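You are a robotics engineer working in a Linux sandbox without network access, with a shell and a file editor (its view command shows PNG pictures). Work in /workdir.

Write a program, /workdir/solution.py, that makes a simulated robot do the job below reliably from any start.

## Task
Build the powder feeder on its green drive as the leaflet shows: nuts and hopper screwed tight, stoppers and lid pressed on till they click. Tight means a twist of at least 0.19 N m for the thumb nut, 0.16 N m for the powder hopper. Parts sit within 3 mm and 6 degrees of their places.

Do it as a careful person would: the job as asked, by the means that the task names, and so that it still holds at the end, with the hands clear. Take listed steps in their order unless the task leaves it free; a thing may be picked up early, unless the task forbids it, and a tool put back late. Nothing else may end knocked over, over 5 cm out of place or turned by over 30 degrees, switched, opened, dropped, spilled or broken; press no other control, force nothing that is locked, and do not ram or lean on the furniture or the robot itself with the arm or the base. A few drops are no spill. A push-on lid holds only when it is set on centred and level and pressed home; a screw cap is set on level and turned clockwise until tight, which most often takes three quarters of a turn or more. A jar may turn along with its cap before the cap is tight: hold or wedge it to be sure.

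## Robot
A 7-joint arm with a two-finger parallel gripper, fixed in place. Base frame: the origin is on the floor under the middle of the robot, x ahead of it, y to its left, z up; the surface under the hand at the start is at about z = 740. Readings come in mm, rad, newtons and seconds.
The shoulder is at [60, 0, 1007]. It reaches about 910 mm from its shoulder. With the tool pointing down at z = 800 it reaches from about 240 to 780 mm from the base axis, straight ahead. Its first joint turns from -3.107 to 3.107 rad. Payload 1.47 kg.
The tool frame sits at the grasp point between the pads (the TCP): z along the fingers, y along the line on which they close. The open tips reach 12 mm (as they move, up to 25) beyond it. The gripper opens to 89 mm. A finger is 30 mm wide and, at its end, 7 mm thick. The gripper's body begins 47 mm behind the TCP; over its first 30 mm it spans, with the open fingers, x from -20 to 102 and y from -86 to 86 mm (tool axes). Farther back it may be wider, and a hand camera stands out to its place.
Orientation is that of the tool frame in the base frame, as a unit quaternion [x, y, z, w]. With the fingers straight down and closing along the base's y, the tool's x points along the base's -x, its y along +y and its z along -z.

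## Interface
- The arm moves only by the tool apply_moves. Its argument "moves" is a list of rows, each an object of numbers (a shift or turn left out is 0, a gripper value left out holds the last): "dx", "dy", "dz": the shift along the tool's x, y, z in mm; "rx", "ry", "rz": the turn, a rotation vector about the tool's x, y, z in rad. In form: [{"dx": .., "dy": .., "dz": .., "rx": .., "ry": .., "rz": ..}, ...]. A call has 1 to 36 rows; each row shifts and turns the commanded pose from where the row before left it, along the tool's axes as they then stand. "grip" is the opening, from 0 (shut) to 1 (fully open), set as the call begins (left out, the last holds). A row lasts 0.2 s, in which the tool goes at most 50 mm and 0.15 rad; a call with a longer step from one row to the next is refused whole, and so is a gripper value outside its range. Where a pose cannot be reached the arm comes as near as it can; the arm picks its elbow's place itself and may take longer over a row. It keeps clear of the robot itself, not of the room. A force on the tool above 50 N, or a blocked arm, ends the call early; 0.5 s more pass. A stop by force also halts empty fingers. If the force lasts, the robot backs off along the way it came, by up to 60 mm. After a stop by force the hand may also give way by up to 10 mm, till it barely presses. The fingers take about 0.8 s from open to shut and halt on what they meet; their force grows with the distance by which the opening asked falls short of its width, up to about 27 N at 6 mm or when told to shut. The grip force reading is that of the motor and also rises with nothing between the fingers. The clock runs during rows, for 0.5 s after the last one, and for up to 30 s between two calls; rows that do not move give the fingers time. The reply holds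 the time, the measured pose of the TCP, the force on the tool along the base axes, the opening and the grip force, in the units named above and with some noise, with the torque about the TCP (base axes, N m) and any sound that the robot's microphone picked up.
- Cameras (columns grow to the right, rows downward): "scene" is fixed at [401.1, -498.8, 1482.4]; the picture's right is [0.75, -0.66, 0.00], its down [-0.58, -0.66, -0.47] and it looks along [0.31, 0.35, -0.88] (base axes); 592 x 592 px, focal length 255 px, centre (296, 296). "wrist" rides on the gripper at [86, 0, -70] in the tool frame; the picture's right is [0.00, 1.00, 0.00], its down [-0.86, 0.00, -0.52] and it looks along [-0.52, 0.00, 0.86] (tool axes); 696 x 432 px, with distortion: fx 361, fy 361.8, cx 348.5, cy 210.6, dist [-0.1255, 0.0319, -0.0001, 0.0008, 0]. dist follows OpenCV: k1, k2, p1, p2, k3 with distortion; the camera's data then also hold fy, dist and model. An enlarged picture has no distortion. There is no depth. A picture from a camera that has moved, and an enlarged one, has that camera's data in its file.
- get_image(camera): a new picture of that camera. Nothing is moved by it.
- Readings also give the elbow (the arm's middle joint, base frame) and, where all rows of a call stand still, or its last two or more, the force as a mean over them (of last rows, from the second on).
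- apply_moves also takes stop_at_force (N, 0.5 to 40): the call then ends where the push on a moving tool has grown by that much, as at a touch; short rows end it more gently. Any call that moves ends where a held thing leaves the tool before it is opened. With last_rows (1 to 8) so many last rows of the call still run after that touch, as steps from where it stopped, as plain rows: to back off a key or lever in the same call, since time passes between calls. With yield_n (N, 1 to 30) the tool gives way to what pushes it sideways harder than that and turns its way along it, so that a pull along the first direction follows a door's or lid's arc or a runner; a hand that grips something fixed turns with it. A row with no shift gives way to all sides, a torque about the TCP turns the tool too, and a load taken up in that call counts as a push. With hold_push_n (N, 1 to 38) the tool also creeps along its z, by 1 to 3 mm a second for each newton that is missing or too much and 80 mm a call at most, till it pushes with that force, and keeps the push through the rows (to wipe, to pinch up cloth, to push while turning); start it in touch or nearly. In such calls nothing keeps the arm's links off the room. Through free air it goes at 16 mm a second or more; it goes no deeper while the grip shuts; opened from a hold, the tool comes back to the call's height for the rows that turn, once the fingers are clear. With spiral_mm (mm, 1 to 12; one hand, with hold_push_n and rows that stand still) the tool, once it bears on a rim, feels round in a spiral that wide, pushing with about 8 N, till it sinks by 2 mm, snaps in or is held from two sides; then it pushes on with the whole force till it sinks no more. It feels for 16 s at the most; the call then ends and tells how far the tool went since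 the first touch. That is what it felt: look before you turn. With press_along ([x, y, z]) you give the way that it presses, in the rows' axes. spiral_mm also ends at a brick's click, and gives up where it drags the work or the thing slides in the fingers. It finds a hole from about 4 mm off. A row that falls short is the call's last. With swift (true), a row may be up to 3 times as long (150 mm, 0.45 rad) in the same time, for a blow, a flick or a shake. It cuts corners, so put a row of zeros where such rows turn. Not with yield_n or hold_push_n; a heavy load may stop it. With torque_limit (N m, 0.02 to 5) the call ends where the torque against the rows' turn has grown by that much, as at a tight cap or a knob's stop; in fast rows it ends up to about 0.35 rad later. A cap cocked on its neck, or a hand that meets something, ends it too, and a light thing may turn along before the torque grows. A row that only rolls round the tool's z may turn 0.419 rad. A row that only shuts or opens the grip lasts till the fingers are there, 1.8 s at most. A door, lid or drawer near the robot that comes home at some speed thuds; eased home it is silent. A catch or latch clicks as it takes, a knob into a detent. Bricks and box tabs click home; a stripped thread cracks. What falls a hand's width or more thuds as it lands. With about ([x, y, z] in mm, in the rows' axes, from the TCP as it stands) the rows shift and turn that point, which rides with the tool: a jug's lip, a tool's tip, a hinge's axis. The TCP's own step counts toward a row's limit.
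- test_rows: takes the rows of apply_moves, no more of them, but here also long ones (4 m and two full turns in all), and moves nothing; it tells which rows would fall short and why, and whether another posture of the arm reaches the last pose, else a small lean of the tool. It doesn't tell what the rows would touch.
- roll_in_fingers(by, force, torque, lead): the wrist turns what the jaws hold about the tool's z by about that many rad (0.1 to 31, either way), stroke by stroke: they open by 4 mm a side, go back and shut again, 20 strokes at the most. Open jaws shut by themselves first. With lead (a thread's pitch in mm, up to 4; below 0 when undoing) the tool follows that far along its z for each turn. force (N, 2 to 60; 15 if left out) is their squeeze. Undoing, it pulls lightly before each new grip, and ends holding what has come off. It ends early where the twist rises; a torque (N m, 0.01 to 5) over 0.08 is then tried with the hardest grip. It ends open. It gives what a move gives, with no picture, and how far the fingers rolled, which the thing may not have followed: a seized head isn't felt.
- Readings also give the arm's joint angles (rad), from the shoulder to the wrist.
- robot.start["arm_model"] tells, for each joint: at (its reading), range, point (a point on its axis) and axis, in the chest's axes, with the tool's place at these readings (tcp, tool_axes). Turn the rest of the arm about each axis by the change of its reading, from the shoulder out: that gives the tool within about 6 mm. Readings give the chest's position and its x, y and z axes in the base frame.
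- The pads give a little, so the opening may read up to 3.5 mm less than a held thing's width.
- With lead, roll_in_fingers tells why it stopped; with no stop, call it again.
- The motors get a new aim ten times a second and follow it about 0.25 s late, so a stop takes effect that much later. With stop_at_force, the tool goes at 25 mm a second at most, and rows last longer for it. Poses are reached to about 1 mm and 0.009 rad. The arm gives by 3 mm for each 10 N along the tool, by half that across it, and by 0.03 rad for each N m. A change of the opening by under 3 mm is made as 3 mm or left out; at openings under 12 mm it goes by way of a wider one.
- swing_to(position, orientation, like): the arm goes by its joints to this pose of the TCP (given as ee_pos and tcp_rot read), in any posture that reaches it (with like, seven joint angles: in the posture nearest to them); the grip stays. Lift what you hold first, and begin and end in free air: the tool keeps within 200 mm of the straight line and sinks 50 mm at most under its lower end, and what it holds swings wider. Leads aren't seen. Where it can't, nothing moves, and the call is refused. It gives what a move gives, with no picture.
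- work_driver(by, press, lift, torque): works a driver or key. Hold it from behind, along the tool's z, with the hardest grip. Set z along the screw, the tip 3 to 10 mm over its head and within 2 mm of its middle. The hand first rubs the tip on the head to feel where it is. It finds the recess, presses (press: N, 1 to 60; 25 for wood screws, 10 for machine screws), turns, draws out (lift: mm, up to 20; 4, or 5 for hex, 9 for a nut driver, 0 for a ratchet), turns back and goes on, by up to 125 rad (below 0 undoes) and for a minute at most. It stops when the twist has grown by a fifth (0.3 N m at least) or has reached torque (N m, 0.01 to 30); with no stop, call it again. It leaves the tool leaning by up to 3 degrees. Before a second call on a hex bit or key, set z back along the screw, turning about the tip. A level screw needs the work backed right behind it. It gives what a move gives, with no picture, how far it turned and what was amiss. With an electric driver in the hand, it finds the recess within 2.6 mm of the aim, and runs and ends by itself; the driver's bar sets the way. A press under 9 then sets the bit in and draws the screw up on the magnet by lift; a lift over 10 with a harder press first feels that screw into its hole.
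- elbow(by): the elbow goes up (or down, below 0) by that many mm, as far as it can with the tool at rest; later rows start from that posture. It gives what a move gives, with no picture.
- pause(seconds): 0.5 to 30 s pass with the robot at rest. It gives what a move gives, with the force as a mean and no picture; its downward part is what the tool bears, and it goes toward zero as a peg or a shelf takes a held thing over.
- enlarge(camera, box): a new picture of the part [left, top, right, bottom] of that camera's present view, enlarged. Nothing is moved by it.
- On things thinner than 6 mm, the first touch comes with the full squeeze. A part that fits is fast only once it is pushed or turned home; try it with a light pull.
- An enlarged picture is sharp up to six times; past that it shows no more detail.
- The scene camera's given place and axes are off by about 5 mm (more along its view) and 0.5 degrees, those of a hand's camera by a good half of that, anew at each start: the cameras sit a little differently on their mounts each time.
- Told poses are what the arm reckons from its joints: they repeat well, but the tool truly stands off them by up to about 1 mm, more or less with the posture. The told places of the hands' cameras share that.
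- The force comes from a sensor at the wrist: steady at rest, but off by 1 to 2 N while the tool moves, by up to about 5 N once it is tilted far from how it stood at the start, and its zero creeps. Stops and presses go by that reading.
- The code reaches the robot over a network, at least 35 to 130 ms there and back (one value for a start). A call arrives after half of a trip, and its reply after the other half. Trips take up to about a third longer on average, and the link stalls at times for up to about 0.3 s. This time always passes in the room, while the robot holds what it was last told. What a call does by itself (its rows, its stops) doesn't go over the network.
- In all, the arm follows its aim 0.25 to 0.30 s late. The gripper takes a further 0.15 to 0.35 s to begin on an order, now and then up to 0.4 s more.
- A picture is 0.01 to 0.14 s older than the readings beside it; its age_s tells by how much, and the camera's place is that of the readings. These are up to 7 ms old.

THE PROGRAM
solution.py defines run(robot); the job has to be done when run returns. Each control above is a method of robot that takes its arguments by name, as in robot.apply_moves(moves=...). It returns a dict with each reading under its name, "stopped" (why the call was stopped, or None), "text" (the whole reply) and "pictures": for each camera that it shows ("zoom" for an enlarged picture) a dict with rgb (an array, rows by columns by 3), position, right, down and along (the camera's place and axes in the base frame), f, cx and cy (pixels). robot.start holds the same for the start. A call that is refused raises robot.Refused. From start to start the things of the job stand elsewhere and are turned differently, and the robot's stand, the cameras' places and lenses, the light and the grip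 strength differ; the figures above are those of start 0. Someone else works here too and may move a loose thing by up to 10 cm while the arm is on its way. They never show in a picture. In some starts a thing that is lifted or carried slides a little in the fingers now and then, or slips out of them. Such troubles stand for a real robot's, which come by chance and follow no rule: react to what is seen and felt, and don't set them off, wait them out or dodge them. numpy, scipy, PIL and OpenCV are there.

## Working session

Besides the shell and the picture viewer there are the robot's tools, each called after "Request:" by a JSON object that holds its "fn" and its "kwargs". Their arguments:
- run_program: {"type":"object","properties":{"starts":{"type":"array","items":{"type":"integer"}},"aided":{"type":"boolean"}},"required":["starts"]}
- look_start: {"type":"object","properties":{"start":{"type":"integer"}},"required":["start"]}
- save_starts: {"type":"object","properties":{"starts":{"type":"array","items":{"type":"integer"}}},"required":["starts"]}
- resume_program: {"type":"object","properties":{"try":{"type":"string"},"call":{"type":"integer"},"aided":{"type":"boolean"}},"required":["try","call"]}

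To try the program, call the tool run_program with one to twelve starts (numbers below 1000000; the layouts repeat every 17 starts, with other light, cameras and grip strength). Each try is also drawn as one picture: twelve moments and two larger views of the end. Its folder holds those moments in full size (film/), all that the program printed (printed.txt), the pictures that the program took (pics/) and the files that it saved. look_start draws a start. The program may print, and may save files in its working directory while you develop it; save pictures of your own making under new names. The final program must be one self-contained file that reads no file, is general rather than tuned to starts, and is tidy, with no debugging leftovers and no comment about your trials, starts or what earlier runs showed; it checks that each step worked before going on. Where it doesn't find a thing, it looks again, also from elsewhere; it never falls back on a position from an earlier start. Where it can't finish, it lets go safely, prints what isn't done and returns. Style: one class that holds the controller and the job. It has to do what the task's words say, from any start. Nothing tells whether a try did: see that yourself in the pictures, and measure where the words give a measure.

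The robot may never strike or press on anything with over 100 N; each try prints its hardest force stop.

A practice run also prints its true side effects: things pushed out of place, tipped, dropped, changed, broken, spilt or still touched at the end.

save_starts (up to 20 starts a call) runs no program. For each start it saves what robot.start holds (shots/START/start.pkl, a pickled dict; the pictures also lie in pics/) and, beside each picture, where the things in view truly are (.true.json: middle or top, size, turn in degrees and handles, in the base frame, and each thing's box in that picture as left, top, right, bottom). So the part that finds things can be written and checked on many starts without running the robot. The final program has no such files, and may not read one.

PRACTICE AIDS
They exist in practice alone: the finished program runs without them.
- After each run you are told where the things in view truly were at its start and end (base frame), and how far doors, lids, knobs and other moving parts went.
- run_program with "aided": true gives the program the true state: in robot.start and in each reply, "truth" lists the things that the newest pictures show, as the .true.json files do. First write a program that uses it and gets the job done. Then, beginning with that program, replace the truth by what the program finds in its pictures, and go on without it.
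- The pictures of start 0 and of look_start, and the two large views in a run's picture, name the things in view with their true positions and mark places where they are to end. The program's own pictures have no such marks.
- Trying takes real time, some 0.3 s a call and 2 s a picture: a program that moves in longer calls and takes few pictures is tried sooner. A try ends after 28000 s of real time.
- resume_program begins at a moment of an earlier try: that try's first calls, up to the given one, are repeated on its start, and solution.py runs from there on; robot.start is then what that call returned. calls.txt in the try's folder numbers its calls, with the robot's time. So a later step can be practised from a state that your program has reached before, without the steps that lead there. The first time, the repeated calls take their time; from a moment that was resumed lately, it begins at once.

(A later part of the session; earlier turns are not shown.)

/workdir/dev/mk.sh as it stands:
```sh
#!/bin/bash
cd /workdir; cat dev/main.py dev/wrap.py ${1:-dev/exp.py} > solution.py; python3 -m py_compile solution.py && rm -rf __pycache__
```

```bash
cd /workdir; sed -n 900,1340p dev/main.py
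```

```text
        for centre in ((arm.wrist + apply(pose, (0, 0, 40 - self.wrist_back))) / 2,
                       *(arm.wrist - back * arm.along for back in (0, 70, 140))):
            offsets = points - centre
            least = min(least, np.sqrt(np.einsum('ij,ij->i', offsets, offsets).min(initial=1e6)) - 58,
                        centre[2] - BENCH - 58)
        return least

    def load_clearance(self, pose, points):
        """How high the held part passes over the points near it."""
        if self.held is None:
            return 100.0
        shell = apply(pose @ self.grip, self.held.kind.shell)
        low, high = shell.min(0) - 12, shell.max(0) + 12
        near = ((points > low) & (points < high))[:, :2].all(1)
        return shell[:, 2].min() - points[near, 2].max(initial=BENCH)

    def crossing(self, start, end):
        """Poses on a level way between two poses; the hand turns without passing its end stop."""
        turns = [wrap(heading_of(p[:3, 1]) + 90 - self.bearing(p[:3, 3])) + self.bearing(p[:3, 3])
                 for p in (start, end)]
        bare = [shift(*p[:3, 3]) @ turn(z=-a) @ shift(*-p[:3, 3]) @ p for p, a in zip((start, end), turns)]
        count = int(max(np.linalg.norm((end - start)[:3, 3]) / 40, abs(turns[1] - turns[0]) / 15)) + 1
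        way = []
        for share in np.linspace(0, 1, count + 1):
            pose = between(*bare, share)
            pose[:3, :3] = turn(z=np.interp(share, (0, 1), turns))[:3, :3] @ pose[:3, :3]
            way.append(pose)
        return way

    def route(self, start, end, gap):
        """The lowest free way from straight over one pose to straight over another.

        Where the hand has no room to turn, the way bends toward the middle of the bench.
        """
        points = self.obstacles()
        margin = min(12, *(self.clearance(self.eased(shift(z=200) @ pose), width, points) - 2
                           for pose, width in ((start, self.gap()), (start, gap), (end, gap))))

        def is_clear(pose, width):
            return self.clearance(pose, width, points) > max(margin, 0) and self.load_clearance(pose, points) > 12

        for pull in (0, 0.3, 0.6):
            stops = [start, *(shift(y=-pull * pose[1, 3]) @ pose for pose in (start, end)), end]
            level = [pose for a, b in zip(stops, stops[1:]) for pose in self.crossing(a, b)]
            for height in np.arange(min(start[2, 3], end[2, 3]), LOOKOUT + 100, 12):
                way = []
                for pose in level:
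                    way.append(self.eased(shift(z=max(height - pose[2, 3], 0)) @ pose))
                    if not is_clear(way[-1], gap):
                        break
                else:
                    if all(is_clear(way[0], width) for width in np.linspace(self.gap(), gap, 3)):
                        return way
        raise LookupError('there is no free way for the hand')

    def travel(self, end, gap=None):
        """Goes to a pose in free air, passing over whatever stands in between, with the fingers set to the gap."""
        self.raise_elbow()
        self.goal = between(self.goal, self.tool(), 0.35)
        way = self.route(self.goal, end, self.gap() if gap is None else gap)
        if gap is not None and abs(gap - self.gap()) > 2:
            self.go(way[:1])
            self.set_gap(gap)
        self.go(way + [end], step=45 if self.held is None else 25, rest=3)

    def raise_elbow(self):
        if abs(self.state['joint angles'][2]) > 0.55:
            self.command('elbow', by=150)
            self.goal = self.tool()

    def swing_home(self):
        """Takes the usual posture, high over the middle of the bench."""
        self.command('swing_to', position=HOME[:3, 3].tolist(), like=[0, 0, 0, 1.9, 0, 1.1, 0],
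                     orientation=Rotation.from_matrix(HOME[:3, :3]).as_quat().tolist())
        self.goal = self.tool()

    # ------------------------------------------------------------ looking

    def view_of(self, picture):
        """A hand camera's picture with its pose; the picture's own axes are finer than the tool's reading."""
        tool = self.tool()
        if picture is not self.lens:
            tool[:3, :3] = (camera_pose(picture) @ inverse(self.camera))[:3, :3]
        told = tool @ self.camera
        return Record(rgb=np.asarray(picture['rgb'], np.uint8), told=told, pose=told @ nudge(self.mount),
                      fx=picture['f'], fy=picture.get('fy', picture['f']), cx=picture['cx'],
                      cy=picture['cy'], dist=picture.get('dist'), slopes={}, tool=tool, gap=self.gap())

    def wide_view(self):
        return self.view_of(self.robot.get_image(camera='wrist')['pictures']['wrist'])

    def close_view(self, points, margin):
        """An enlarged picture of the points and a margin round them."""
        camera = self.view_of(self.lens)
        pixels = project(camera, points)
        border = margin / pixel_size(camera, points.mean(0))
        size = np.array(camera.rgb.shape[1::-1])
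        half = np.minimum(np.maximum(np.ptp(pixels, axis=0) / 2 + border, size / 12), size / 2)
        middle = np.clip((pixels.min(0) + pixels.max(0)) / 2, half, size - half)
        box = np.r_[middle - half, middle + half].astype(int).tolist()
        return self.view_of(self.robot.enlarge(camera='wrist', box=box)['pictures']['zoom'])

    def view_part(self, kind, pose, margin):
        return self.close_view(apply(pose, np.vstack([edge[0] for edge in kind.edges])), margin)

    def viewpoint(self, point, distance, gap=FULL_GAP, heading=0.0, lean=0.0, below=0.0, aside=0.0):
        """A free tool pose that has the point that far off, so many degrees below and beside the picture's middle."""
        points, ray = self.obstacles(), self.camera @ turn(x=-below) @ turn(y=aside)
        offsets = points[np.linalg.norm(points - point, axis=1) > 60] - point

        def screening(pose):
            line = unit(apply(pose, self.camera[:3, 3]) - point)
            return 40 * ((offsets @ line > 0) & (np.linalg.norm(np.cross(offsets, line), axis=1) < 10)).any()

        options = [(extra / 2 + abs(swing) + abs(tilt - lean),
                    shift(*point) @ downward(self.bearing(point) + heading + swing, tilt)
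                    @ shift(*-apply(ray, (0, 0, distance + extra))))
                   for extra, swing, tilt in product((0, 20, 45, 80, 130, 190), (0, -25, 25, -55, 55, -90, 90),
                                                     np.arange(lean % 4 - 16, 60, 4))]
        best = self.cheapest(options, gap, points, least=15, sequel=screening)
        if best is None:
            raise LookupError('there is no room to look from')
        return best.pose

    def look_round(self, aside=0.0):
        """Wide pictures of the whole work place, from places high above it."""
        views = []
        for radius, lean, bearings in ((640, 42, (14, -9, -32)), (500, 25, (-34, -8, 18)), (380, 15, (30, -30))):
            for bearing in bearings:
                self.travel(shift(*self.shoulder[:2]) @ turn(z=bearing + aside)
                            @ shift(radius, 0, LOOKOUT) @ downward(0, lean), FULL_GAP)
                views.append(add_tones(self.wide_view()))
        return views

    def is_free(self, thing, pose):
        """Tells whether a thing could be at this pose: on the own side of the bench, and not within another.

        One that was upset may lie on any large thing, and against any that it cannot be mistaken for.
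        """
        point = middle_of(thing.kind, pose) if thing.upset else pose[:3, 3]
        for other in self.things:
            if other is not thing and other.pose is not None and (hues(other.kind) & hues(thing.kind) or not thing.upset):
                local = apply(inverse(other.pose), point)
                shell = other.kind.shell[other.kind.shell[:, 2] >= 0, :2]
                if -45 < local[2] < other.kind.face[0] + (-1 if thing.upset and other.kind.size > LARGE else 30) and (
                        ((local[:2] > shell.min(0)) & (local[:2] < shell.max(0))).all() if other.kind.keyed
                        else np.linalg.norm(local[:2]) < np.linalg.norm(shell, axis=1).max() + 3):
                    return False
        return np.linalg.norm((self.room - point)[:, :2], axis=1).min() > 10

    def likeliest(self, thing, views):
        """The pose at which the views show a thing best; one that was upset may lie anywhere, and anyhow."""
        kind = thing.kind
        heights = [DRIVE_HEIGHT] if kind is DRIVE else [0] if kind is COVER else np.arange(0, 33, 4)
        searches = [(WITHIN_REACH, heights)]
        if thing.upset:
            views = [without(view, [other for other in self.things if other.fitted]) for view in views]
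            x, y = self.drive.pose[:2, 3]
            searches = [(WITHIN_REACH, np.arange(-4 * min(kind.face[0] // 8, 5), 41, 4)),
                        (((x - 110, x + 110), (y - 140, y + 140)), np.arange(44, 181 if kind is STIRRER else 105, 4))]
        found = patches(views, kind, thing.last) if thing.upset and kind.size > LARGE else []
        for window, heights in searches:
            for lying in (False, True) if thing.upset and kind.lies else (False,):
                found += sightings(views, kind, window, BENCH + np.array(heights), lying)

        def weight(score, pose):
            middle = middle_of(kind, pose)[:2]
            misses = sum(np.linalg.norm(middle - miss[:2]) < 5 + kind.size / 4 for miss in thing.misses)
            near = np.exp(-(np.linalg.norm(middle - middle_of(kind, thing.last)[:2]) / 120) ** 2)
            return score * 0.3 ** misses * (1 + near)

        for score, pose in sorted(((weight(*sighting), sighting[1]) for sighting in found), key=lambda pair: -pair[0]):
            if score > 0.12 and self.is_free(thing, pose):
                self.note('found', kind.name, pose[:3, 3], heading_of(pose[:3, 0]), tilt_of(pose), score)
                return pose
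        return None

    def locate(self, views):
        """Finds all things that are still loose in the views, and the tray with its bare pegs.

        A small part that was upset is the most easily mistaken, so it is looked for last.
        """
        loose = sorted((thing for thing in self.things if not thing.fitted),
                       key=lambda thing: thing.upset and thing.kind.size < LARGE)
        for thing in loose:
            if thing.pose is not None and not thing.misses:
                thing.last = thing.pose
            thing.pose = None
        for thing in loose:
            thing.pose = self.likeliest(thing, views)
        self.tray = tray_top(views)
        grid = level_grid(WITHIN_REACH, BENCH + TRAY_HEIGHT + PEG_HEIGHT)
        pegs = grid[evidence(views, grid, ['metal'])[0]['metal'] > .5]
        pegs = pegs[KDTree(self.tray[:, :2]).query(pegs[:, :2])[0] < 3]
        parts = [apply(thing.pose, thing.kind.shell) for thing in self.things if thing.pose is not None]
        self.pegs = pegs[KDTree(np.vstack(parts + [self.room])[:, :2]).query(pegs[:, :2])[0] > 6]

    def survey(self):
        """Finds the drive, the parts and what bounds the work place, and calibrates the hand camera."""
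        self.swing_home()
        views = []
        for aside in (0, -6, 4):
            views += self.look_round(aside)
            self.room = surroundings(views)
            self.locate(views)
            if all(thing.pose is not None for thing in self.things):
                break
        if self.drive.pose is None:
            raise RuntimeError('the drive was not found')
        self.calibrate()
        self.drive.fitted = True
        for view in views:
            view.pose = view.told @ nudge(self.mount)
        for thing in self.things[1:]:
            thing.pose = None
        self.room = surroundings(views)
        self.locate(views)
        for thing in self.things:
            if thing.kind is STIRRER and thing.pose is not None:
                self.cup = apply(thing.pose, circle(0, 0, 28, 41, 6)[0])
        grid = level_grid(WITHIN_REACH, BENCH, 10)
        self.bare = grid[ndimage.binary_erosion(evidence(views, grid, ['bench'])[0]['bench'] > .5, iterations=5)]

    def calibrate(self):
        """Finds how the camera truly sits on the hand, and the drive's exact pose, from views all round it."""
        drive, views, poses = self.drive, [], []
        for distance, heading, lean, below in (
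                (230, 0, 20, -8), (260, 0, 0, -18), (175, 0, 0, 14), (190, 0, 40, 4), (200, -55, 0, -14),
                (170, -105, 0, 8), (200, 55, 0, -14), (170, 105, 0, 8)):
            self.travel(self.viewpoint(drive.pose[:3, 3] + 15 * UP, distance, FULL_GAP, heading, lean, below))
            view = self.view_part(DRIVE, drive.pose, 10)
            pose = slide_search(view, DRIVE, drive.pose, 12, depth=10)
            pose = slide_search(view, DRIVE, pose, 0.6, depth=1, spin=0 if views else 8)
            pose, share = refine([view], DRIVE, pose, (2, 2, 2, .3, .3, .3))
            self.note('cal', pose[:3, 3], heading_of(pose[:3, 0]), share)
            if share > 0.4:
                drive.pose = drive.pose if views else shift(*pose[:3, 3]) @ turn(z=heading_of(pose[:3, 0]))
                views.append(view)
                poses.append(pose)
        if len(views) < 6:
            raise RuntimeError('the drive was not seen well enough')
        start, values = drive.pose, np.zeros(10)

        def errors(values):
            for view in views:
                view.pose = view.told @ nudge(values[:6])
            drive.pose = start @ shift(*values[6:9]) @ turn(z=values[9])
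            return np.concatenate([misfit(match, drive.pose) for match in matches]
                                  + [values[:6] / (3, 3, 6, .4, .4, .4)])

        for reach in (1.5, 3.0, 2.0, 1.5):
            matches = [match_edges(view, DRIVE, pose, reach) for view, pose in zip(views, poses)]
            values = least_squares(errors, values, loss='soft_l1', f_scale=0.5).x
            errors(values)
            poses = [drive.pose] * len(views)
        self.mount = values[:6]
        self.note('mount', self.mount, drive.pose[:3, 3], heading_of(drive.pose[:3, 0]),
                  [np.sqrt((misfit(m, drive.pose) ** 2).mean()) for m in matches])

    def note(self, *words):
        pass

    def measure(self, thing, goal=None):
        """Measures a standing part from above and from a slant. Tells whether it is where it was thought.

        If it is to go to a goal, the second look is taken from over the grasp.
        """
        kind = thing.kind
        peak = (0, 0, kind.height)
        span = np.abs(kind.shell[:, :2]).max()
        freedom = (2, 2, 1, 0, 0, 1 if kind.period else 0)
        gap, lean, below = (self.opening(thing, kind.holds[0]), 5, -20) if span < 20 else (FULL_GAP, 20, -10)
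        self.travel(self.viewpoint(apply(thing.pose, peak), 150 + span, gap, lean=lean, below=below), gap)
        first = self.view_part(kind, thing.pose, 10)
        pose = slide_search(first, kind, thing.pose, 8, spin=6 if kind.keyed else kind.period / 2)
        pose = slide_search(first, kind, pose, 1.5, depth=5, spin=2 if kind.period else 0)
        pose, share = refine([first], kind, pose, freedom)
        self.note('first', kind.name, pose[:3, 3], share)
        if share < 0.35:
            return False
        thing.pose = pose
        grasp = goal and self.best_grasp(thing, goal)
        if grasp and self.clearance(self.hover(thing, grasp.pose), gap, self.obstacles(thing)) > 6:
            self.travel(self.hover(thing, grasp.pose))
        else:
            self.travel(self.viewpoint(apply(pose, peak), 130 + span, gap, below=8))
        other = self.view_part(kind, pose, 8)
        again = search(other, kind, pose, [7 * sight(first, kind, pose), other.pose[:3, 0]])
        again, share = refine([other], kind, again, freedom)
        top, miss = meeting_point([first.pose[:3, 3], other.pose[:3, 3]], [apply(pose, peak), apply(again, peak)])
        pose = between(pose, again, 0.5)
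        pose = shift(*(top - apply(pose, peak))) @ pose
        self.note('second', kind.name, again[:3, 3], pose[:3, 3], heading_of(pose[:3, 0]), share, miss)
        if share < 0.3 or miss > 1.5:
            return False
        thing.pose = pose
        return True

    def inspect(self, thing):
        """Measures a part from three sides, however it lies. Tells whether it is there."""
        kind, views = thing.kind, []
        middle = middle_of(kind, thing.pose)
        for below, aside in ((-16, -24), (-16, 24), (4, 0)):
            self.travel(self.viewpoint(middle, 140 + kind.size, below=below, aside=aside), FULL_GAP)
            views.append(self.close_view(middle[None], 0.7 * kind.size + 6))
        pose, share = lie_of(views, kind, thing.pose)
        self.note('inspect', kind.name, middle_of(kind, pose), tilt_of(pose), heading_of(pose[:3, 2]), share)
        if share < 0.4:
            return False
        level = shift(*middle_of(kind, pose)) @ turn(z=heading_of(pose[:3, 0])) @ shift(z=-kind.height / 2)
        thing.pose = level if tilt_of(pose) < 2 else pose
        return True

    def seen_in_hand(self, kind, expected, play):
        """Where the picture shows a gripped part in the tool frame, if it shows within that play of the expected."""
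        view = self.view_part(kind, self.tool() @ expected, 6 + play)
        pose, closing = view.tool @ expected, view.tool[:3, 1]
        ray = sight(view, kind, pose)
        spins = [1.5 * play * pose[:3, 2]] if kind.period else [1.5 * play * UP] if kind is RING else []
        found = search(view, kind, pose, [play * np.cross(ray, closing), play * ray, closing],
                       [2 * play * closing, *spins])
        pose, share = better_fit(view, kind, (pose, found), (2, 2, 2, 2, 2, 2 if kind.period else 0))
        change = inverse(view.tool) @ pose @ inverse(expected)
        self.note('in hand', kind.name, apply(inverse(view.tool) @ pose - expected, (0, 0, kind.height)),
                  Rotation.from_matrix(change[:3, :3]).as_rotvec(degrees=True), share)
        return inverse(view.tool) @ pose if share > 0.35 else None

    def slide(self, kind, before, after):
        """How far a part has moved between two poses in the tool frame, as far as the camera can tell."""
        slides = apply(after - before, kind.shell)
        ray = unit(apply(after, (0, 0, kind.height)) - self.camera[:3, 3])
        return np.linalg.norm(slides - 0.7 * np.outer(slides @ ray, ray), axis=1).mean()

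    def has_slid(self):
        """Looks whether the held part has moved in the fingers, and takes its new place if so."""
        kind = self.held.kind
        seen = self.seen_in_hand(kind, self.seen, 6)
        if seen is None:
            seen = self.seen_in_hand(kind, self.seen, 15)
        if seen is None or min(self.slide(kind, before, seen) for before in (self.seen, self.grip)) < 0.5:
            return False
        self.note('SLID')
        self.grip = seen @ inverse(self.seen) @ self.grip
        self.seen = seen
        return True

    def height_over(self, kind, seat, guess):
        """Measures, from where the hand is, how far a part stands above its seat."""
        pose = seat @ shift(z=guess)
        view = self.view_part(kind, pose, 10)
        spin, lean = 0 if kind.keyed else kind.period / 2, STIRRER_PLAY * (kind is STIRRER)
        found = [search(view, kind, pose, [reach * UP, 1.5 * (not lean) * view.pose[:3, 0]], [spin * UP],
                        lean * np.eye(3)[:2]) for reach in (2, 7)]
        pose, share = better_fit(view, kind, found, (1, 1, 2, lean / 3, lean / 3, kind.period > 0))
        offset, ray = (pose - seat)[:3, 3], sight(view, kind, pose)
        # The part's size tells its distance less well than the seat's axis does.
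        offset -= ray * (offset[:2] @ ray[:2]) / (ray[:2] @ ray[:2] + 0.06)
        self.note('height', kind.name, (pose - seat)[:3, 3], offset, share)
        if share < 0.3 or np.hypot(*offset[:2]) > 2:
            raise LookupError(f'the {kind.name} does not show in its place')
        return offset[2]

    # ------------------------------------------------------------ picking and placing

    def opening(self, thing, hold):
        return hold.width + (9 if thing.upset else 16 if hold.width > 40 else 12)

    def grasps(self, thing, hold):
        """Tool poses that take a part by a hold, each with its cost."""
        kind, axis = thing.kind, thing.pose[:3, 2]
        middle = apply(thing.pose, (0, 0, (hold.low + hold.top) / 2))
        half, slant = (hold.top - hold.low) / 2, np.hypot(*axis[:2])
        depth = abs(axis[2]) * half + slant * min(hold.radius + 2, 14)
        # Each variant: the lean, a shift across the pads, and a shift toward the part's top.
        variants = [(lean, 0, 0) for lean in (*range(-48, 67, 6), 39, 45)]
        variants += [(0, offset, 0) for offset in (-11, -6, 6, 11)]
        if slant > 0.5 and half > 5 and hold.across == 1:
            variants += [(lean, 0, half - 3) for lean in range(-48, 67, 6) if abs(lean) > 30]
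        for heading in range(-130, 131, 10):
            toward = self.bearing(middle) + heading
            closing = downward(toward)[:3, 1]
            lengthwise = (closing @ axis) * axis
            wanted = hold.along * unit(lengthwise) + hold.across * unit(closing - lengthwise)
            if closing @ wanted < 0.994:
                continue
            square = shift(*middle) @ turn(*np.degrees(np.cross(closing, wanted)))
            for lean, offset, topward in variants:
                across = 0.85 * FINGER_HALF_WIDTH * np.clip(lean / 40, -1, 1)
                height = (FINGER_HALF_WIDTH - abs(across)) * abs(np.sin(np.radians(lean))) - depth
                hand = shift(*(topward * axis)) @ square @ shift(z=height) @ downward(toward, lean)
                cost = ((abs(lean) + angle_between(hand[:3, 2], -axis)) / 2 + 5 * (lean < 0) + abs(heading) / 15
                        + 4 * abs(offset) + 10 * (topward > 0) + 30 * kind.keyed * abs(closing @ thing.pose[:3, 1])
                        + 40 * sum(turn_between(hand, failed) < 20 for failed in thing.failed))
                for side in (-44.0, 44.0) if kind is RING else (0,):
                    yield cost, hand @ shift(across + offset, side, -tip_reach(hold.width))

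    def cheapest(self, options, gap, points, rise=0.0, lift=0.0, price=0.0, least=1.0, sequel=lambda pose: 0.0):
        """The best of some (cost, pose) options that clears the points by the least room, or None.

        The arm has to reach the pose and that much rise over it, and the way straight down has to be
        free. The fingertips may stand just over what lies beneath them, and the pose may be lifted for
        that, at a price for each mm. The sequel tells what else a pose will cost.
        """
        best, ahead = Record(pose=None, cost=np.inf), shift(z=tip_reach(gap - 14) - tip_reach(gap))
        for cost, pose in sorted(options, key=lambda option: option[0]):
            if cost >= best.cost:
                break
            cost += self.strain(pose)
            if cost < best.cost and rise:
                cost += self.strain(shift(z=rise) @ pose) / 2
            if cost >= best.cost:
                continue
            near = points[np.linalg.norm(points - apply(pose, (0, 0, -170)), axis=1) < 350]
            afar = np.linalg.norm((near - apply(pose, (0, 0, tip_reach(gap))))[:, :2], axis=1) > gap / 2 + 35
            for height in np.arange(0, lift + 0.1, 1.5):
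                lifted = shift(z=height) @ pose
                floor = lowest_tip(lifted @ ahead, gap) - 0.5
                if floor < BENCH or cost + price * height >= best.cost:
                    continue
                beside = near[afar | (near[:, 2] > floor)]
                room = self.clearance(lifted @ ahead, gap, beside)
                total = cost + price * height + 3 * max(10 - room, 0) + 20 * max(3 - room, 0)
                if room > least and total < best.cost and all(
                        self.clearance(shift(z=over) @ lifted @ ahead, gap, beside) > 0 for over in range(10, 91, 10)):
                    total += sequel(lifted)
                    if total < best.cost:
                        best = Record(pose=lifted, cost=total, lift=height)
                if room + lift - height < 0:
                    break
        return None if best.pose is None else best

    def best_place(self, kind, hold, grip, goal, points):
        """The best tool pose that brings a part to its goal, or as near over it as the fingertips allow."""
        options = []
        for angle in (0,) if kind.keyed else range(0, 360, 10):
            pose = goal.pose @ turn(z=angle) @ inverse(grip)
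            heading = wrap(heading_of(pose[:3, 1]) + 90 - self.bearing(pose[:3, 3]))
            if abs(heading) < 150 and pose[2, 2] < -0.34 and abs(pose[2, 1]) < 0.35:
                options.append((abs(heading) / 10 + turn_between(pose, self.goal) / 12 + 50 * abs(pose[2, 1])
                                + 2 * max(144 - tilt_of(pose), 0), pose))
        return self.cheapest(options, hold.width + 7, points, goal.entry + 20, goal.entry / 2, 25)
```

```bash
cd /workdir; sed -n 1340,1775p dev/main.py
```

```text
        return self.cheapest(options, hold.width + 7, points, goal.entry + 20, goal.entry / 2, 25)

    def best_grasp(self, thing, goal, *ignored, hold=None):
        """The best grasp of a part, by its usual hold or the given one, that also serves to bring it to the goal."""
        kind, others = thing.kind, self.obstacles(thing, *ignored)
        hold, slant = hold or kind.holds[0], np.hypot(*thing.pose[:2, 2])

        def placing(pose):
            place = self.best_place(kind, hold, inverse(pose) @ thing.pose, goal, others)
            return np.inf if place is None else max(slant * place.cost, self.strain(place.pose))

        lift = np.interp(slant, (0, 1), (min(hold.top - hold.low - 2, 8), min(hold.radius - 2.5, 9)))
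        options = [(cost, pose) for cost, pose in self.grasps(thing, hold)
                   if abs(angle_between(-pose[:3, 2], thing.pose[:3, 2]) - tilt_of(goal.pose)) < 70]
        grasp = self.cheapest(options, self.opening(thing, hold), self.obstacles(*ignored), self.rise(kind),
                              lift, 8, sequel=placing)
        return grasp and Record(**vars(grasp), hold=hold, goal=goal)

    def resting_places(self, thing):
        """Goals for a part on the bare bench, well away from everything: upright, on its side or as it is."""
        kind, tilt = thing.kind, tilt_of(thing.pose)
        reach = np.linalg.norm((self.bare - self.shoulder)[:, :2], axis=1)
        room = KDTree(self.obstacles(thing)[:, :2]).query(self.bare[:, :2])[0]
        way = np.linalg.norm(self.bare - thing.pose[:3, 3], axis=1)
        spot = self.bare[np.argmax(np.minimum(room, 150) - np.abs(reach - 450) / 2 - way / 10)]
        poses = [shift(*spot) @ turn(z=heading_of(self.drive.pose[:3, 0]))] if kind.stands else []
        tilts = ([90] if kind.lies else [78] if tilt > 100 else []) + [tilt] * int(10 < tilt < 80 or tilt > 100)
        poses += [lying_at(kind, spot, self.bearing(spot) + away, tilt)
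                  for tilt, away in product(tilts, (90, -90, 130, -130, 50, -50))]
        return [Record(pose=pose, entry=12, aside=True) for pose in poses]

    def leads_on(self, thing, stop, goal):
        """Tells whether a part could be brought to a goal after it has been laid down at a stop."""
        pose, thing.pose = thing.pose, stop.pose
        grasp = self.best_grasp(thing, goal)
        thing.pose = pose
        return grasp is not None

    def plan_move(self, thing, goals):
        """The grasp that brings a part to the first of the goals, or else to the best stop on the way, or None."""
        grasp = self.best_grasp(thing, goals[0])
        if grasp:
            return grasp
        stops = [stop for stop in goals
                 if stop.aside and (abs(tilt_of(stop.pose) - 90) > 10 or self.leads_on(thing, stop, goals[0]))]
        for askew, stop, hold in product((False, True), stops, thing.kind.holds):
            grasp = hold.askew == askew and self.best_grasp(thing, stop, hold=hold)
            if grasp:
                return grasp
        return None

    def plan_sweep(self, thing):
        """Where the shut fingertips start, and how they shift, to push a part toward more room; or None."""
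        shell, others = apply(thing.pose, thing.kind.shell), self.obstacles(thing)
        bottom, top = shell[:, 2].min(), shell[:, 2].max()
        others = others[others[:, 2] > bottom + 3]
        walls, ways = KDTree(others[:, :2]), []
        for way in range(0, 360, 15):
            room = [walls.query((shell + turn(z=way)[:3, 0] * far)[:, :2])[0].min() for far in range(0, 81, 10)]
            ways += [(index - min(room[index], 40) / 2, way, 10 * index) for index in (2, 4, 6, 8)
                     if min(room[1:index + 1]) > min(room[0], 4) - 1]
        for _, way, far in sorted(ways):
            frame = shift(*middle_of(thing.kind, thing.pose)[:2], bottom + 1) @ turn(z=way)
            back, sweep = apply(inverse(frame), shell)[:, 0].min(), frame[:3, 0] * (far + 5)

            def sweeping(pose):
                stops = [shift(*(share * sweep)) @ pose for share in np.linspace(0, 1, 9)]
                near = others[others[:, 2] > lowest_tip(pose, 0) - 0.5]
                free = all(self.strain(stop) < np.inf and self.clearance(stop, 0, near) > 1 for stop in stops)
                return 0 if free and min(self.clearance(stop, 0, shell) for stop in stops[:5]) < -3 else np.inf

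            options = [(abs(lean) / 2 + abs(aside) + behind,
                        frame @ shift(back - behind, aside) @ downward(heading, lean) @ shift(z=-tip_reach(0)))
                       for behind, aside, heading, lean
                       in product((12, 20), (-10, 0, 10), range(0, 360, 90), range(-30, 31, 15))
                       if abs(wrap(way + heading - self.bearing(frame[:3, 3]))) < 135]
            push = self.cheapest(options, 0, self.obstacles(), 30, max(top - bottom - 5, 0), 2, sequel=sweeping)
            if push:
                return push.pose, sweep
        return None

    def dislodge(self, thing):
        """Pushes a fallen part that the fingers do not get round toward more room."""
        thing.failed = []
        plan = self.plan_sweep(thing)
        if plan:
            start, sweep = plan
            self.note('sweep', start[:3, 3], heading_of(start[:3, 0]), 180 - tilt_of(start), sweep)
            self.travel(self.hover(thing, start), 0)
            self.feel_down(self.goal[2, 3] - start[2, 3], 5, step=2)
            self.follow([shift(*sweep) @ self.goal], step=4, stop_at_force=10)
            self.follow([shift(*(-3 * unit(sweep))) @ self.goal])

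    def make_room(self, thing, goal):
        """Sets aside a part on the bench, if there is one that keeps the hand from a thing. Tells whether it did."""
        grasp = self.best_grasp(thing, goal)
        if grasp and grasp.cost < 80:
            return False
        for other in self.things:
            if (other is not thing and not other.fitted and other.pose is not None and other.kind.stands
                    and other.pose[2, 3] < BENCH + 10 and np.linalg.norm((other.pose - thing.pose)[:3, 3]) < 250):
                freed = self.best_grasp(thing, goal, other)
                if freed and (grasp is None or freed.cost < grasp.cost - 50):
                    goals = self.resting_places(other)
                    self.examine(other, goals[0])
                    self.set_down(self.pick(other, goals))
                    return True
        return False

    def rise(self, kind):
        """How far a part is lifted straight up to come free of its holder."""
        return 55.0 if kind is STIRRER else 32.0

    def hover(self, thing, pose):
        """The tool pose over the given one at which the fingertips are well above a part."""
        top = apply(thing.pose, thing.kind.shell)[:, 2].max()
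        return shift(z=top + 18 - lowest_tip(pose, thing.kind.holds[0].width)) @ pose

    def examine(self, thing, goal):
        """Takes a close look at a part that is to go to a goal, and raises LookupError if it is not there."""
        inspected = thing.upset and self.inspect(thing)
        measured = tilt_of(thing.pose) < 0.1 and self.measure(thing, goal)
        if not (measured or inspected) or thing.upset and not self.is_free(thing, thing.pose):
            thing.misses.append(middle_of(thing.kind, thing.pose))
            thing.upset = True
            raise LookupError(f'the {thing.kind.name} is not where it was seen')

    def pick(self, thing, goals):
        """Lifts a part with a grasp that suits one of the goals. Gives that goal."""
        kind, standing = thing.kind, tilt_of(thing.pose) < 0.1
        grasp = None if thing.upset and len(thing.failed) > 1 else self.plan_move(thing, goals)
        if grasp is None:
            if thing.upset:
                self.dislodge(thing)
            raise LookupError(f'the fingers could not get round the {kind.name}')
        width, top = grasp.hold.width, (0, 0, kind.height)
        self.note('grasp', grasp.pose[:3, 3], heading_of(grasp.pose[:3, 0]), 180 - tilt_of(grasp.pose), grasp.lift, width, grasp.cost, tilt_of(grasp.goal.pose), grasp.goal.aside)
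        thing.failed.append(grasp.pose)
        self.travel(self.hover(thing, grasp.pose), self.opening(thing, grasp.hold))
        self.settle(shift(z=-13) @ self.hover(thing, grasp.pose), 0.7)
        if self.feel_down(self.goal[2, 3] - grasp.pose[2, 3] + min(grasp.lift, 2.5), 5, step=2):
            if self.tool()[2, 3] > grasp.pose[2, 3] + 3:
                raise LookupError(f'the fingers met something on their way round the {kind.name}')
            self.follow([shift(z=0.5 + tip_reach(width) - tip_reach(self.gap())) @ self.goal], rest=1)
        expected = inverse(self.tool()) @ thing.pose
        self.set_gap(0)
        if not grasp.hold.least < self.gap() < width + 3:
            raise LookupError(f'the fingers missed the {kind.name}')
        expected[1, 3] = (inverse(grasp.pose) @ thing.pose)[1, 3]
        self.seen = self.seen_in_hand(kind, expected, 1.5 if standing else 4)
        if self.seen is None:
            if not thing.upset:
                raise LookupError(f'the {kind.name} does not sit in the fingers as it should')
            # Where it fell, other things may hide it from the camera; it is looked at again before it is let go.
            self.seen = expected
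        if standing or self.slide(kind, expected, self.seen) < 1.5:
            self.grip = shift(y=apply(self.seen - expected, top)[1]) @ expected
        else:
            self.grip = self.seen
        self.held, self.hold, self.clicks = thing, grasp.hold, 0
        thing.misses, thing.failed = [], []
        self.follow([shift(z=self.rise(kind)) @ self.goal], step=8, rest=2)
        return grasp.goal

    def plan_place(self, goal):
        place = self.best_place(self.held.kind, self.hold, self.grip, goal, self.obstacles())
        if place is None:
            raise LookupError(f'the hand cannot bring the {self.held.kind.name} to its place with this grip')
        return place.pose

    def lower(self, place, force, slack=1.0):
        """Feels its way down to a tool pose, on past chamfers. Gives how far above it the tool stays."""
        left = self.tool()[2, 3] - place[2, 3]
        for _ in range(5):
            before = left
            touched = self.feel_down(left + 2.5, force)
            left = self.tool()[2, 3] - place[2, 3]
            if not touched or left < slack or before - left < 0.7:
                break
        return left

    def hover_over(self, goal, height):
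        """The tool's pose at a goal, and its pose with the held part that high over the goal's entry."""
        place = self.plan_place(goal)
        return place, shift(z=goal.entry + height - (place @ self.grip - goal.pose)[2, 3]) @ place

    def put(self, goal):
        """Lowers the held part onto its seat."""
        self.travel(self.hover_over(goal, 14)[1])
        for spiral in (2.5, 2.5, 4, 4):
            self.has_slid()
            place, above = self.hover_over(goal, 3)
            self.note('place', place[:3, 3], heading_of(place[:3, 0]), angle_between(place[:3, 2], -UP), (place @ self.grip - goal.pose)[2, 3])
            self.settle(above)
            left = self.lower(place, 5)
            if left > 3 and not self.has_slid():
                self.note('blocked', left, (self.tool() @ self.grip - goal.pose)[:3, 3])
                self.follow([], rest=10, hold_push_n=6, spiral_mm=spiral, press_along=(-self.goal[2, :3]).tolist())
                self.goal = self.tool()
                left = self.lower(place, 5)
            self.note('short by', left, (self.tool() @ self.grip - goal.pose)[:3, 3])
            if left <= 3 or (self.tool() @ self.grip - goal.pose)[2, 3] < 2:
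                return
            self.follow([shift(z=(above - self.tool())[2, 3] + 6) @ self.goal], step=4, rest=3)
        raise LookupError(f'the {self.held.kind.name} does not go into its place')

    def release(self):
        """Opens the fingers a little and draws them up off the part."""
        thing, self.held = self.held, None
        thing.pose = self.tool() @ self.grip
        self.set_gap(self.hold.width + 7)
        self.follow([self.hover(thing, self.goal)], step=10, rest=3)

    def set_down(self, goal):
        """Sets the held part down, by feel, at a goal that is not its seat."""
        thing = self.held
        self.travel(self.hover_over(goal, 14)[1])
        self.has_slid()
        place, above = self.hover_over(goal, 0)
        self.settle(above)
        self.lower(place, 5)
        self.release()
        thing.pose, thing.upset = goal.pose, thing.upset or tilt_of(goal.pose) > 1

    def put_away(self):
        """Sets the held part down on the bench, or where it came from, or else on what is beneath it."""
        thing = self.held
        for goal in self.resting_places(thing) + [Record(pose=thing.pose, entry=self.rise(thing.kind) - 10)]:
            with suppress(LookupError):
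                if self.held:
                    self.set_down(goal)
        if self.held:
            self.feel_down(self.goal[2, 3] - BENCH, 5, step=3)
            self.release()
            thing.upset = True

    def free_hand(self):
        """Sets down whatever is held, draws the hand up and undoes any awkward posture of the arm."""
        self.goal = self.tool()
        if self.held:
            self.put_away()
        self.set_gap(min(self.gap() + 8, FULL_GAP))
        self.follow([self.eased(shift(z=50) @ self.goal)], step=15)
        self.raise_elbow()
        roll, _, twist, bend = self.state['joint angles'][2:6]
        if abs(roll) > 1.2 or abs(twist) > 2.2 or bend < 0:
            raised = self.eased(shift(z=LOOKOUT - self.goal[2, 3]) @ self.goal)
            self.follow([raised, shift(*(HOME - raised)[:3, 3]) @ raised], step=25)
            self.swing_home()

    def shows_near(self, thing, goal):
        """Looks whether a part that has just left the fingers near its seat has stayed there."""
        if thing.pose is None or thing.misses or thing.failed or np.linalg.norm((thing.pose - goal.pose)[:2, 3]) > 15:
            return False
        thing.pose = goal.pose
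        return self.inspect(thing)

    def fit(self, kind, seat, entry, rest=0.0):
        """Fetches a part and sets it on its seat, which it first meets at the entry's height.

        It comes to rest that high over the seat. Gives the thing.
        """
        thing = next(thing for thing in self.things if thing.kind is kind and not thing.fitted)
        goal, in_doubt = Record(pose=seat @ shift(z=rest), entry=entry, aside=False), False
        for attempt in range(20):
            try:
                if in_doubt:
                    self.free_hand()
                    if not self.shows_near(thing, goal):
                        self.locate(self.look_round((0, -6, 4)[attempt % 3]))
                    elif is_seated(kind, thing.pose, goal.pose):
                        break
                    in_doubt = False
                if thing.pose is None:
                    thing.upset = True
                    raise LookupError(f'the {kind.name} was not found')
                self.examine(thing, goal)
                if self.make_room(thing, goal):
                    continue
                reached = self.pick(thing, [goal] + self.resting_places(thing))
                if reached.aside:
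                    self.set_down(reached)
                    continue
                self.put(goal)
                self.release()
                thing.upset = True
                height = self.height_over(kind, seat, rest)
                if abs(height - rest) > 3.2:
                    raise LookupError(f'the {kind.name} does not seem to sit right')
                thing.pose = seat @ shift(z=height)
                break
            except LookupError as mishap:
                print(f'Looking again: {mishap}.')
                self.note('MISHAP', mishap)
                in_doubt = True
        else:
            raise RuntimeError(f'the {kind.name} could not be fitted')
        thing.pose, thing.fitted = seat @ shift(z=(thing.pose - seat)[2, 3] if rest else 0), True
        return thing

    # ------------------------------------------------------------ pressing and screwing

    def press_home(self, thing, seat):
        """Presses a part down with the shut fingertips until it clicks."""
        kind = thing.kind
        top = apply(seat, (0, 0, kind.height))
        poses = [(abs(heading) / 10, shift(*top) @ downward(self.bearing(top) + heading) @ shift(z=-tip_reach(0)))
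                 for heading in range(-90, 91, 15)]
        press = self.cheapest(poses, 0, self.obstacles(thing), 30)
        if press is None:
            raise RuntimeError(f'the fingers cannot get at the {kind.name}')
        # The arm gives outward under load, so a push that is to go straight down aims a little inward.
        push = 0.15 * unit((self.shoulder - top) * (1, 1, 0)) - UP
        for _ in range(3):
            self.travel(shift(z=20) @ press.pose, 0)
            self.settle(shift(z=7) @ press.pose, 0.8)
            earlier = self.clicks
            self.feel_down(10, 4)
            for depth in (10, 4, 4, 4, 4, 4):
                if depth > 4 or self.clicks == earlier and self.state['wrist_force'][2] < 33:
                    self.follow([shift(*(depth * push)) @ self.goal], step=1.5, rest=1)
            self.follow([shift(z=30) @ press.pose], step=10, rest=3)
            with suppress(LookupError):
                if self.height_over(kind, seat, 0) < (2 if self.clicks else 0.3):
                    thing.pose = seat
                    return
        raise RuntimeError(f'the {kind.name} did not click home')

    def straddle(self, thing):
        """Sets the open fingers upright round a part on its thread."""
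        hold = thing.kind.holds[0]
        pose = (shift(*apply(thing.pose, (0, 0, hold.low - 3))) @ downward(self.bearing(thing.pose[:3, 3]))
                @ shift(z=-tip_reach(hold.width)))
        if np.linalg.norm((pose - self.tool())[:3, 3]) > 8:
            above = hold.top - hold.low + 15
            self.travel(shift(z=above) @ pose, hold.width + 14)
            self.feel_down(above, 8, step=4)
        else:
            self.goal = self.tool()
            self.follow(self.crossing(self.goal, pose), step=5)
        self.settle(pose, 0.6)

    def unwind(self):
        """Rolls the open hand back to the middle of its range, and raises the elbow again."""
        self.goal = self.tool()
        wound = np.degrees(self.state['joint angles'][6])
        self.follow([self.goal @ turn(z=-wound * share) for share in (0.5, 1)], swivel=16)
        self.raise_elbow()

    def screw(self, thing, seat, lead, needed=0.0):
        """Turns a part down its thread till it is tighter than needed or, with no need, nearly down."""
        kind, torque, tight = thing.kind, 0.25 if needed else 0.1, False
        for _ in range(9):
            self.straddle(thing)
            height = self.height_over(kind, seat, (thing.pose - seat)[2, 3])
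            thing.pose = seat @ shift(z=height)
            if height < 1.2 and (tight or not needed):
                self.follow([shift(z=kind.height - kind.holds[0].low + 20) @ self.goal], step=10)
                return
            if tight:
                raise RuntimeError(f'the {kind.name} jams on its thread')
            angle = 2 * np.pi * max(height - (0 if needed else 0.8), 0) / lead + (5 if needed else 0)
            self.command('roll_in_fingers', by=min(float(angle), 30), force=15, torque=torque, lead=lead)
            tight = 'rose to the torque' in self.state['text']
            thing.pose = seat @ shift(z=max(height - self.state['fingers rolled'] * lead / (2 * np.pi), 0))
            if needed and height < 0.3:
                torque = max(torque - 0.025, needed + 0.015)
            self.unwind()
        raise RuntimeError(f'the {kind.name} does not get tight')

    # ------------------------------------------------------------ the job

    def build_chamber(self):
        drive = self.drive.pose
        self.fit(THRUST_WASHER, drive @ shift(z=PLATTER_TOP), entry=20)
        self.fit(DISC, drive @ shift(z=PLATTER_TOP + THRUST_WASHER.height), entry=16)
        self.fit(RING, drive, entry=14)
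        self.fit(COVER, drive @ shift(NECK_X, 0, RING.height), entry=28)

    def bolt_cover(self):
        """One nut tightened alone would lever the cover up, so the first is only run down at first."""
        seats = [self.drive.pose @ shift(0, y, RING.height + COVER_THICKNESS) for y in (STUD_Y, -STUD_Y)]
        for seat in seats:
            self.fit(BRASS_WASHER, seat, entry=20)
        nuts = []
        for seat, needed in zip(seats, (0.0, NUT_TORQUE)):
            seat = seat @ shift(z=BRASS_WASHER.height)
            nuts.append((self.fit(NUT, seat, entry=10, rest=6.4), seat))
            self.screw(*nuts[-1], lead=1.0, needed=needed)
        for nut in nuts:
            self.screw(*nut, lead=1.0, needed=NUT_TORQUE)
        cover = self.things[1]
        planned = cover.pose
        if not self.measure(cover) or np.linalg.norm((cover.pose - planned)[:3, 3]) > 2.5:
            cover.pose = planned
        cover.pose[2, 3] = planned[2, 3]

    def plug_cover(self):
        cover = self.things[1].pose
        for colour, hole in SHOE_HOLES.items():
            self.fit(SHOES[colour], cover @ shift(*hole, COVER_THICKNESS - 19), entry=19)
        for colour, hole in STOPPER_HOLES.items():
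            seat = cover @ shift(*hole, 0.5)
            self.press_home(self.fit(STOPPERS[colour], seat, entry=8, rest=1.8), seat)

    def mount_hopper(self):
        seat = self.things[1].pose @ shift(z=COVER_THICKNESS + 2)
        self.screw(self.fit(HOPPER, seat, entry=12, rest=3.3), seat, lead=2.0, needed=HOPPER_TORQUE)
        self.fit(STIRRER, seat @ shift(z=14), entry=84)
        self.press_home(self.fit(LID, seat @ shift(z=88), entry=29, rest=1.3), seat @ shift(z=88))

    def run(self):
        stages = [('finding the kit', self.survey),
                  ('thrust washer, disc, ring and cover', self.build_chamber),
                  ('brass washers and thumb nuts', self.bolt_cover),
                  ('shoes and stoppers', self.plug_cover),
                  ('hopper, stirrer and lid', self.mount_hopper)]
        try:
            while stages:
                stages[0][1]()
                self.note('STAGE', stages.pop(0)[0])
            print('The feeder is built.')
        except (RuntimeError, LookupError, self.robot.Refused) as reason:
            print(f'Stopped: {reason}. Not done: ' + '; '.join(name for name, _ in stages) + '.')
        with suppress(LookupError, self.robot.Refused):
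            self.free_hand()
            self.travel(HOME, FULL_GAP)


def run(robot):
    FeederBuilder(robot).run()
```

```bash
cd /workdir; cat dev/wrap.py; cat dev/exp.py; cat dev/exp_drop.py; cat dev/sum; cat dev/lg; cat dev/ed.py; ls runs | tail -30; df -h /workdir | tail -1
```

```text
# ======================= development hooks =======================
import pickle, os, sys, time
np.set_printoptions(precision=2, suppress=True, linewidth=200)
def log(*a):
    with open('log.txt', 'a') as f: print(*[round(float(x), 2) if isinstance(x, (float, np.floating)) else (np.array(x) if isinstance(x, list) and x and isinstance(x[0], float) else x) for x in a], file=f)
KINDS = {k.name: k for k in [DRIVE, THRUST_WASHER, BRASS_WASHER, DISC, RING, COVER, NUT, HOPPER, STIRRER, LID, *SHOES.values(), *STOPPERS.values()]}
class Spy:
    def __init__(s, robot):
        s.r = robot; s.start = robot.start; s.Refused = robot.Refused; s.n = 0; s.truth = robot.start.get('truth')
    def __getattr__(s, name):
        def call(**kw):
            s.n += 1
            t0 = time.time(); r = getattr(s.r, name)(**kw)
            if time.time() - t0 > 8: log('  (real s', time.time() - t0, ')')
            if r.get('truth'): s.truth = r['truth']
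            if name == 'roll_in_fingers' and 'fingers rolled' not in r: log('KEYS', list(r)); r['fingers rolled'] = float(r['text'].split('fingers rolled:')[1].split()[0])
            if 'ee_pos' in r:
                extra = [l for l in r['text'].split('\n') if l.split(':')[0] not in ('time','ee_pos','tcp_rot','wrist_force','moment','finger_gap','finger_force','joint angles','elbow','chest position','chest axes') and not l.startswith('joints allow')]
                extra = ' | '.join(extra).replace("the force on the tool changed by as much as was asked; the commanded pose now lies on the row's line, as far along as the tool got", 'TOUCH')
                args = {k: (len(v) if k == 'moves' else np.round(v, 2).tolist()) for k, v in kw.items()}
                log(f'  #{s.n}', name if name != 'apply_moves' else '', args, 't', r['time'], r['ee_pos'], 'F', r['wrist_force'], 'Mz', r['moment'][2], 'gap', r['finger_gap'], 'q3/7', r['joint angles'][2], r['joint angles'][6], extra)
            return r
        return call
class Dev(FeederBuilder):
    def note(self, *w):
        log(*w)
        if w[0] == 'STAGE': self.save(w[1].split()[0].strip(','))
        if w[0] == 'MISHAP': self.save(f'mishap{self.robot.n}')
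        if w[0] in ('in hand', 'height', 'second', 'inspect') and self.robot.truth:
            T = self.robot.truth; T = T['things'] if isinstance(T, dict) else T
            for t in T:
                if NAMES.get(t['name'], t['name']) == w[1]:
                    log('     true', t['centre'], t['foot_top_z'], 'tilt', t['tilt'], 'yaw', t['yaw'], *(['in tool', apply(inverse(self.tool()), t['centre'])] if self.held else []))
    drops = {}; dropping = None
    def examine(self, thing, goal):
        self.save(f'pick{self.robot.n}'); log('PICK', thing.kind.name); return super().examine(thing, goal)
    def pick(self, thing, goals):
        self.save(f'plan{self.robot.n}'); return super().pick(thing, goals)
    def timed(name):
        def f(self, *a, **k):
            t0 = time.process_time(); r = getattr(FeederBuilder, name)(self, *a, **k)
            if time.process_time() - t0 > 6: log('  (cpu', name, time.process_time() - t0, ')')
            return r
        return f
    best_grasp = timed('best_grasp'); plan_move = timed('plan_move'); route = timed('route'); viewpoint = timed('viewpoint'); likeliest = timed('likeliest')
    def locate(self, views):
        log('LOCATE', self.lastview, 'upset', [t.kind.name for t in self.things if t.upset and not t.fitted])
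        self.save(f'locate{self.robot.n}'); return super().locate(views)
    def put(self, goal):
        name = self.held.kind.name
        if self.drops.get(name):
            self.dropping = self.drops[name].pop(0)
        return super().put(goal)
    def follow(self, poses, **k):
        if self.dropping is None: return super().follow(poses, **k)
        share, self.dropping = self.dropping, None
        cut = max(1, min(int(share * len(poses)), len(poses) - 1)); thing = self.held
        k['rest'] = 0; super().follow(poses[:cut], **k)
        self.held = None; log('FORCED DROP', thing.kind.name, share, self.tool()[:3, 3])
        super().follow(poses[cut:cut + 2], step=25, grip=min((self.gap() + 14) / FULL_GAP, 1), rest=2)
        super().follow([shift(z=40) @ self.goal], rest=5); super().follow([], grip=0.0, rest=4); self.goal = shift(z=-40) @ self.goal
        thing.pose, thing.upset = self.goal @ self.grip, True
        truths(self, thing.kind.name.split()[-1]) if self.robot.truth else None
        raise LookupError(f'the {thing.kind.name} slipped out of the fingers')
    def keep(self, v):
        self.lastview = f'v{self.robot.n:04d}'
        d = dict(vars(v)); d['slopes'] = {}; d['rgb'] = cv2.imencode('.png', v.rgb)[1]
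        d['held'] = self.held and self.held.kind.name; d['grip'] = getattr(self, 'grip', None); d['truth'] = self.robot.truth
        d['things'] = [(t.kind.name, t.pose) for t in self.things]; d['hint'] = getattr(self, 'hint', None)
        pickle.dump(d, open(self.lastview + '.pkl', 'wb')); log('  pic', self.lastview)
        return v
    def view_part(self, kind, pose, margin):
        self.hint = (kind.name, pose); v = super().view_part(kind, pose, margin); self.hint = None
        return v
    def close_view(self, *a, **k): return self.keep(super().close_view(*a, **k))
    def wide_view(self): return self.keep(super().wide_view())
    def save(self, tag):
        d = {k: v for k, v in vars(self).items() if k not in ('robot', 'state')}
        kinds = [t.kind for t in self.things]
        for t in self.things: t.kind = t.kind.name
        pickle.dump((d, self.robot.n), open(f'state_{tag}.pkl', 'wb'))
        for t, k in zip(self.things, kinds): t.kind = k
        log(f'STATE {tag} after call {self.robot.n}')
    def load(self, path, robot):
        d, n = pickle.load(open(path, 'rb'))
        vars(self).update(d); self.robot = robot; robot.n = n
        for t in self.things: t.kind = KINDS[t.kind]
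        self.state = robot.start if 'ee_pos' in robot.start else robot.pause(seconds=0.5)
def resumed(path, robot):
    b = Dev.__new__(Dev); b.load(path, Spy(robot)); return b
NAMES = {'spreader shoe': 'white shoe', 'suction shoe': 'black shoe', 'gas stopper': 'blue stopper', 'outlet stopper': 'red stopper'}
def get(b, k, i=0): return [t for t in b.things if t.kind is k][i]

def truths(b, *names):
    b.wide_view(); T = b.robot.truth; T = T['things'] if isinstance(T, dict) else T
    for t in T or ():
        if any(n in t['name'] for n in names): log('TRUE', t['name'], t['centre'], 'tilt', t['tilt'], 'yaw', t['yaw'])
def run(robot):
    b = Dev(Spy(robot))
    try: b.run()
    except Exception:
        import traceback; log(traceback.format_exc()); print(traceback.format_exc()[-600:])
    b.robot.get_image(camera='scene'); b.wide_view()
class Drop(Dev):
    def screw(self, thing, seat, lead, needed=0.0):
        if thing.kind is HOPPER and HOPPER.name not in SKIP: super().screw(thing, seat, lead, needed)
    def press_home(self, thing, seat):
        if thing.kind is LID and LID.name not in SKIP: super().press_home(thing, seat)
    def pick(self, thing, goals):
        if thing.upset and thing.kind.name in SWEEP:
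            SWEEP.remove(thing.kind.name); thing.failed = [np.eye(4)] * 2
        return super().pick(thing, goals)
    def note(self, *w):
        super().note(*w)
        if w[0] == 'MISHAP':
            self.count += 1
            if self.count > 6: raise RuntimeError('too many')
    def fit(self, kind, seat, entry, rest=0.0):
        self.count = 0; t0 = self.state['time']; thing = next(t for t in self.things if t.kind is kind and not t.fitted)
        if kind.name in SKIP: return thing
        try:
            super().fit(kind, seat, entry, rest); log('RESULT ok', kind.name, self.count, self.state['time'] - t0)
        except RuntimeError as e:
            log('RESULT FAILED', kind.name, self.count, e); truths(self, kind.name.split()[-1])
            self.free_hand(); thing.fitted = True
            if any(kind is k for k in (RING, COVER, HOPPER)): raise
        return thing
def run(robot):
    b = Drop(Spy(robot)); rng = np.random.default_rng(int(np.asarray(robot.start['pictures']['wrist']['rgb']).sum()))
    b.drops = {}
    for k in KIT[1:]:
        if WHICH is None or k.name in WHICH: b.drops.setdefault(k.name, []).append(round(float(rng.uniform(LOW, 1.15)), 2))
    log('DROPS', b.drops)
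    try: b.run()
    except Exception:
        import traceback; log(traceback.format_exc()); print(traceback.format_exc()[-600:])
    b.robot.get_image(camera='scene'); b.wide_view()
WHICH = ['white thrust washer', 'metering disc', 'chamber ring', 'chamber cover']
SKIP = ['brass washer', 'thumb nut', 'white shoe', 'black shoe', 'red stopper', 'blue stopper', 'powder hopper', 'stirrer', 'hopper lid']
SWEEP = []
LOW = 0.35
#!/bin/bash
# dev/sum RUN_startS [from-pattern] : notes only
dev/lg $1 | grep -E "^(RESULT|FORCED|MISHAP|PICK|inspect|sweep|grasp|first|second|height|blocked|short|SLID|in hand|     true| true|LOCATE)|stops so far.*stopped|passed its limit|blocked" | cut -c1-${W:-150}
#!/bin/bash
# compact view of the newest (or given) run's log
d=${1:-$(ls -d /workdir/runs/* | tail -1)}; [ -d "$d" ] || d=$(ls -d /workdir/runs/$1* | head -1)
sed -e "s/{'moves': /{/; s/ mean force: \[[^]]*\]//; s/ q3\/7 [-0-9. ]*/ /; s/  */ /g; s/ t [0-9.]* / /" $d/log.txt | grep -v '^ pic'
class Ed:
    def __init__(s, path='/workdir/dev/main.py'): s.path=path; s.s=open(path).read()
    def rep(s,a,b,n=1):
        assert s.s.count(a)==n, (s.s.count(a), a)
        s.s=s.s.replace(a,b)
    def between(s,a,b,new):
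        assert s.s.count(a)==1, (s.s.count(a), a)
        i=s.s.index(a); j=s.s.index(b,i); s.s=s.s[:i]+new+s.s[j:]
    def save(s): compile(s.s,s.path,'exec'); open(s.path,'w').write(s.s)
026_start137
026_start140
027_start141
027_start142
027_start143
027_start144
028_start146
028_start150
028_start152
028_start157
029_start161
029_start162
029_start164
029_start165
030_start171
030_start172
030_start173
030_start175
031_start191
031_start198
031_start201
031_start203
032_start205
032_start206
032_start207
032_start208
032_start209
032_start210
032_start211
032_start212
/dev/vda        252G  9.8G   72G  13% /
```

```bash
cd /workdir; cp dev/main.py dev/main_v6.py; dev/mk.sh dev/exp_drop.py; tail -4 solution.py
```

```text
WHICH = ['white thrust washer', 'metering disc', 'chamber ring', 'chamber cover']
SKIP = ['brass washer', 'thumb nut', 'white shoe', 'black shoe', 'red stopper', 'blue stopper', 'powder hopper', 'stirrer', 'hopper lid']
SWEEP = []
LOW = 0.35
```

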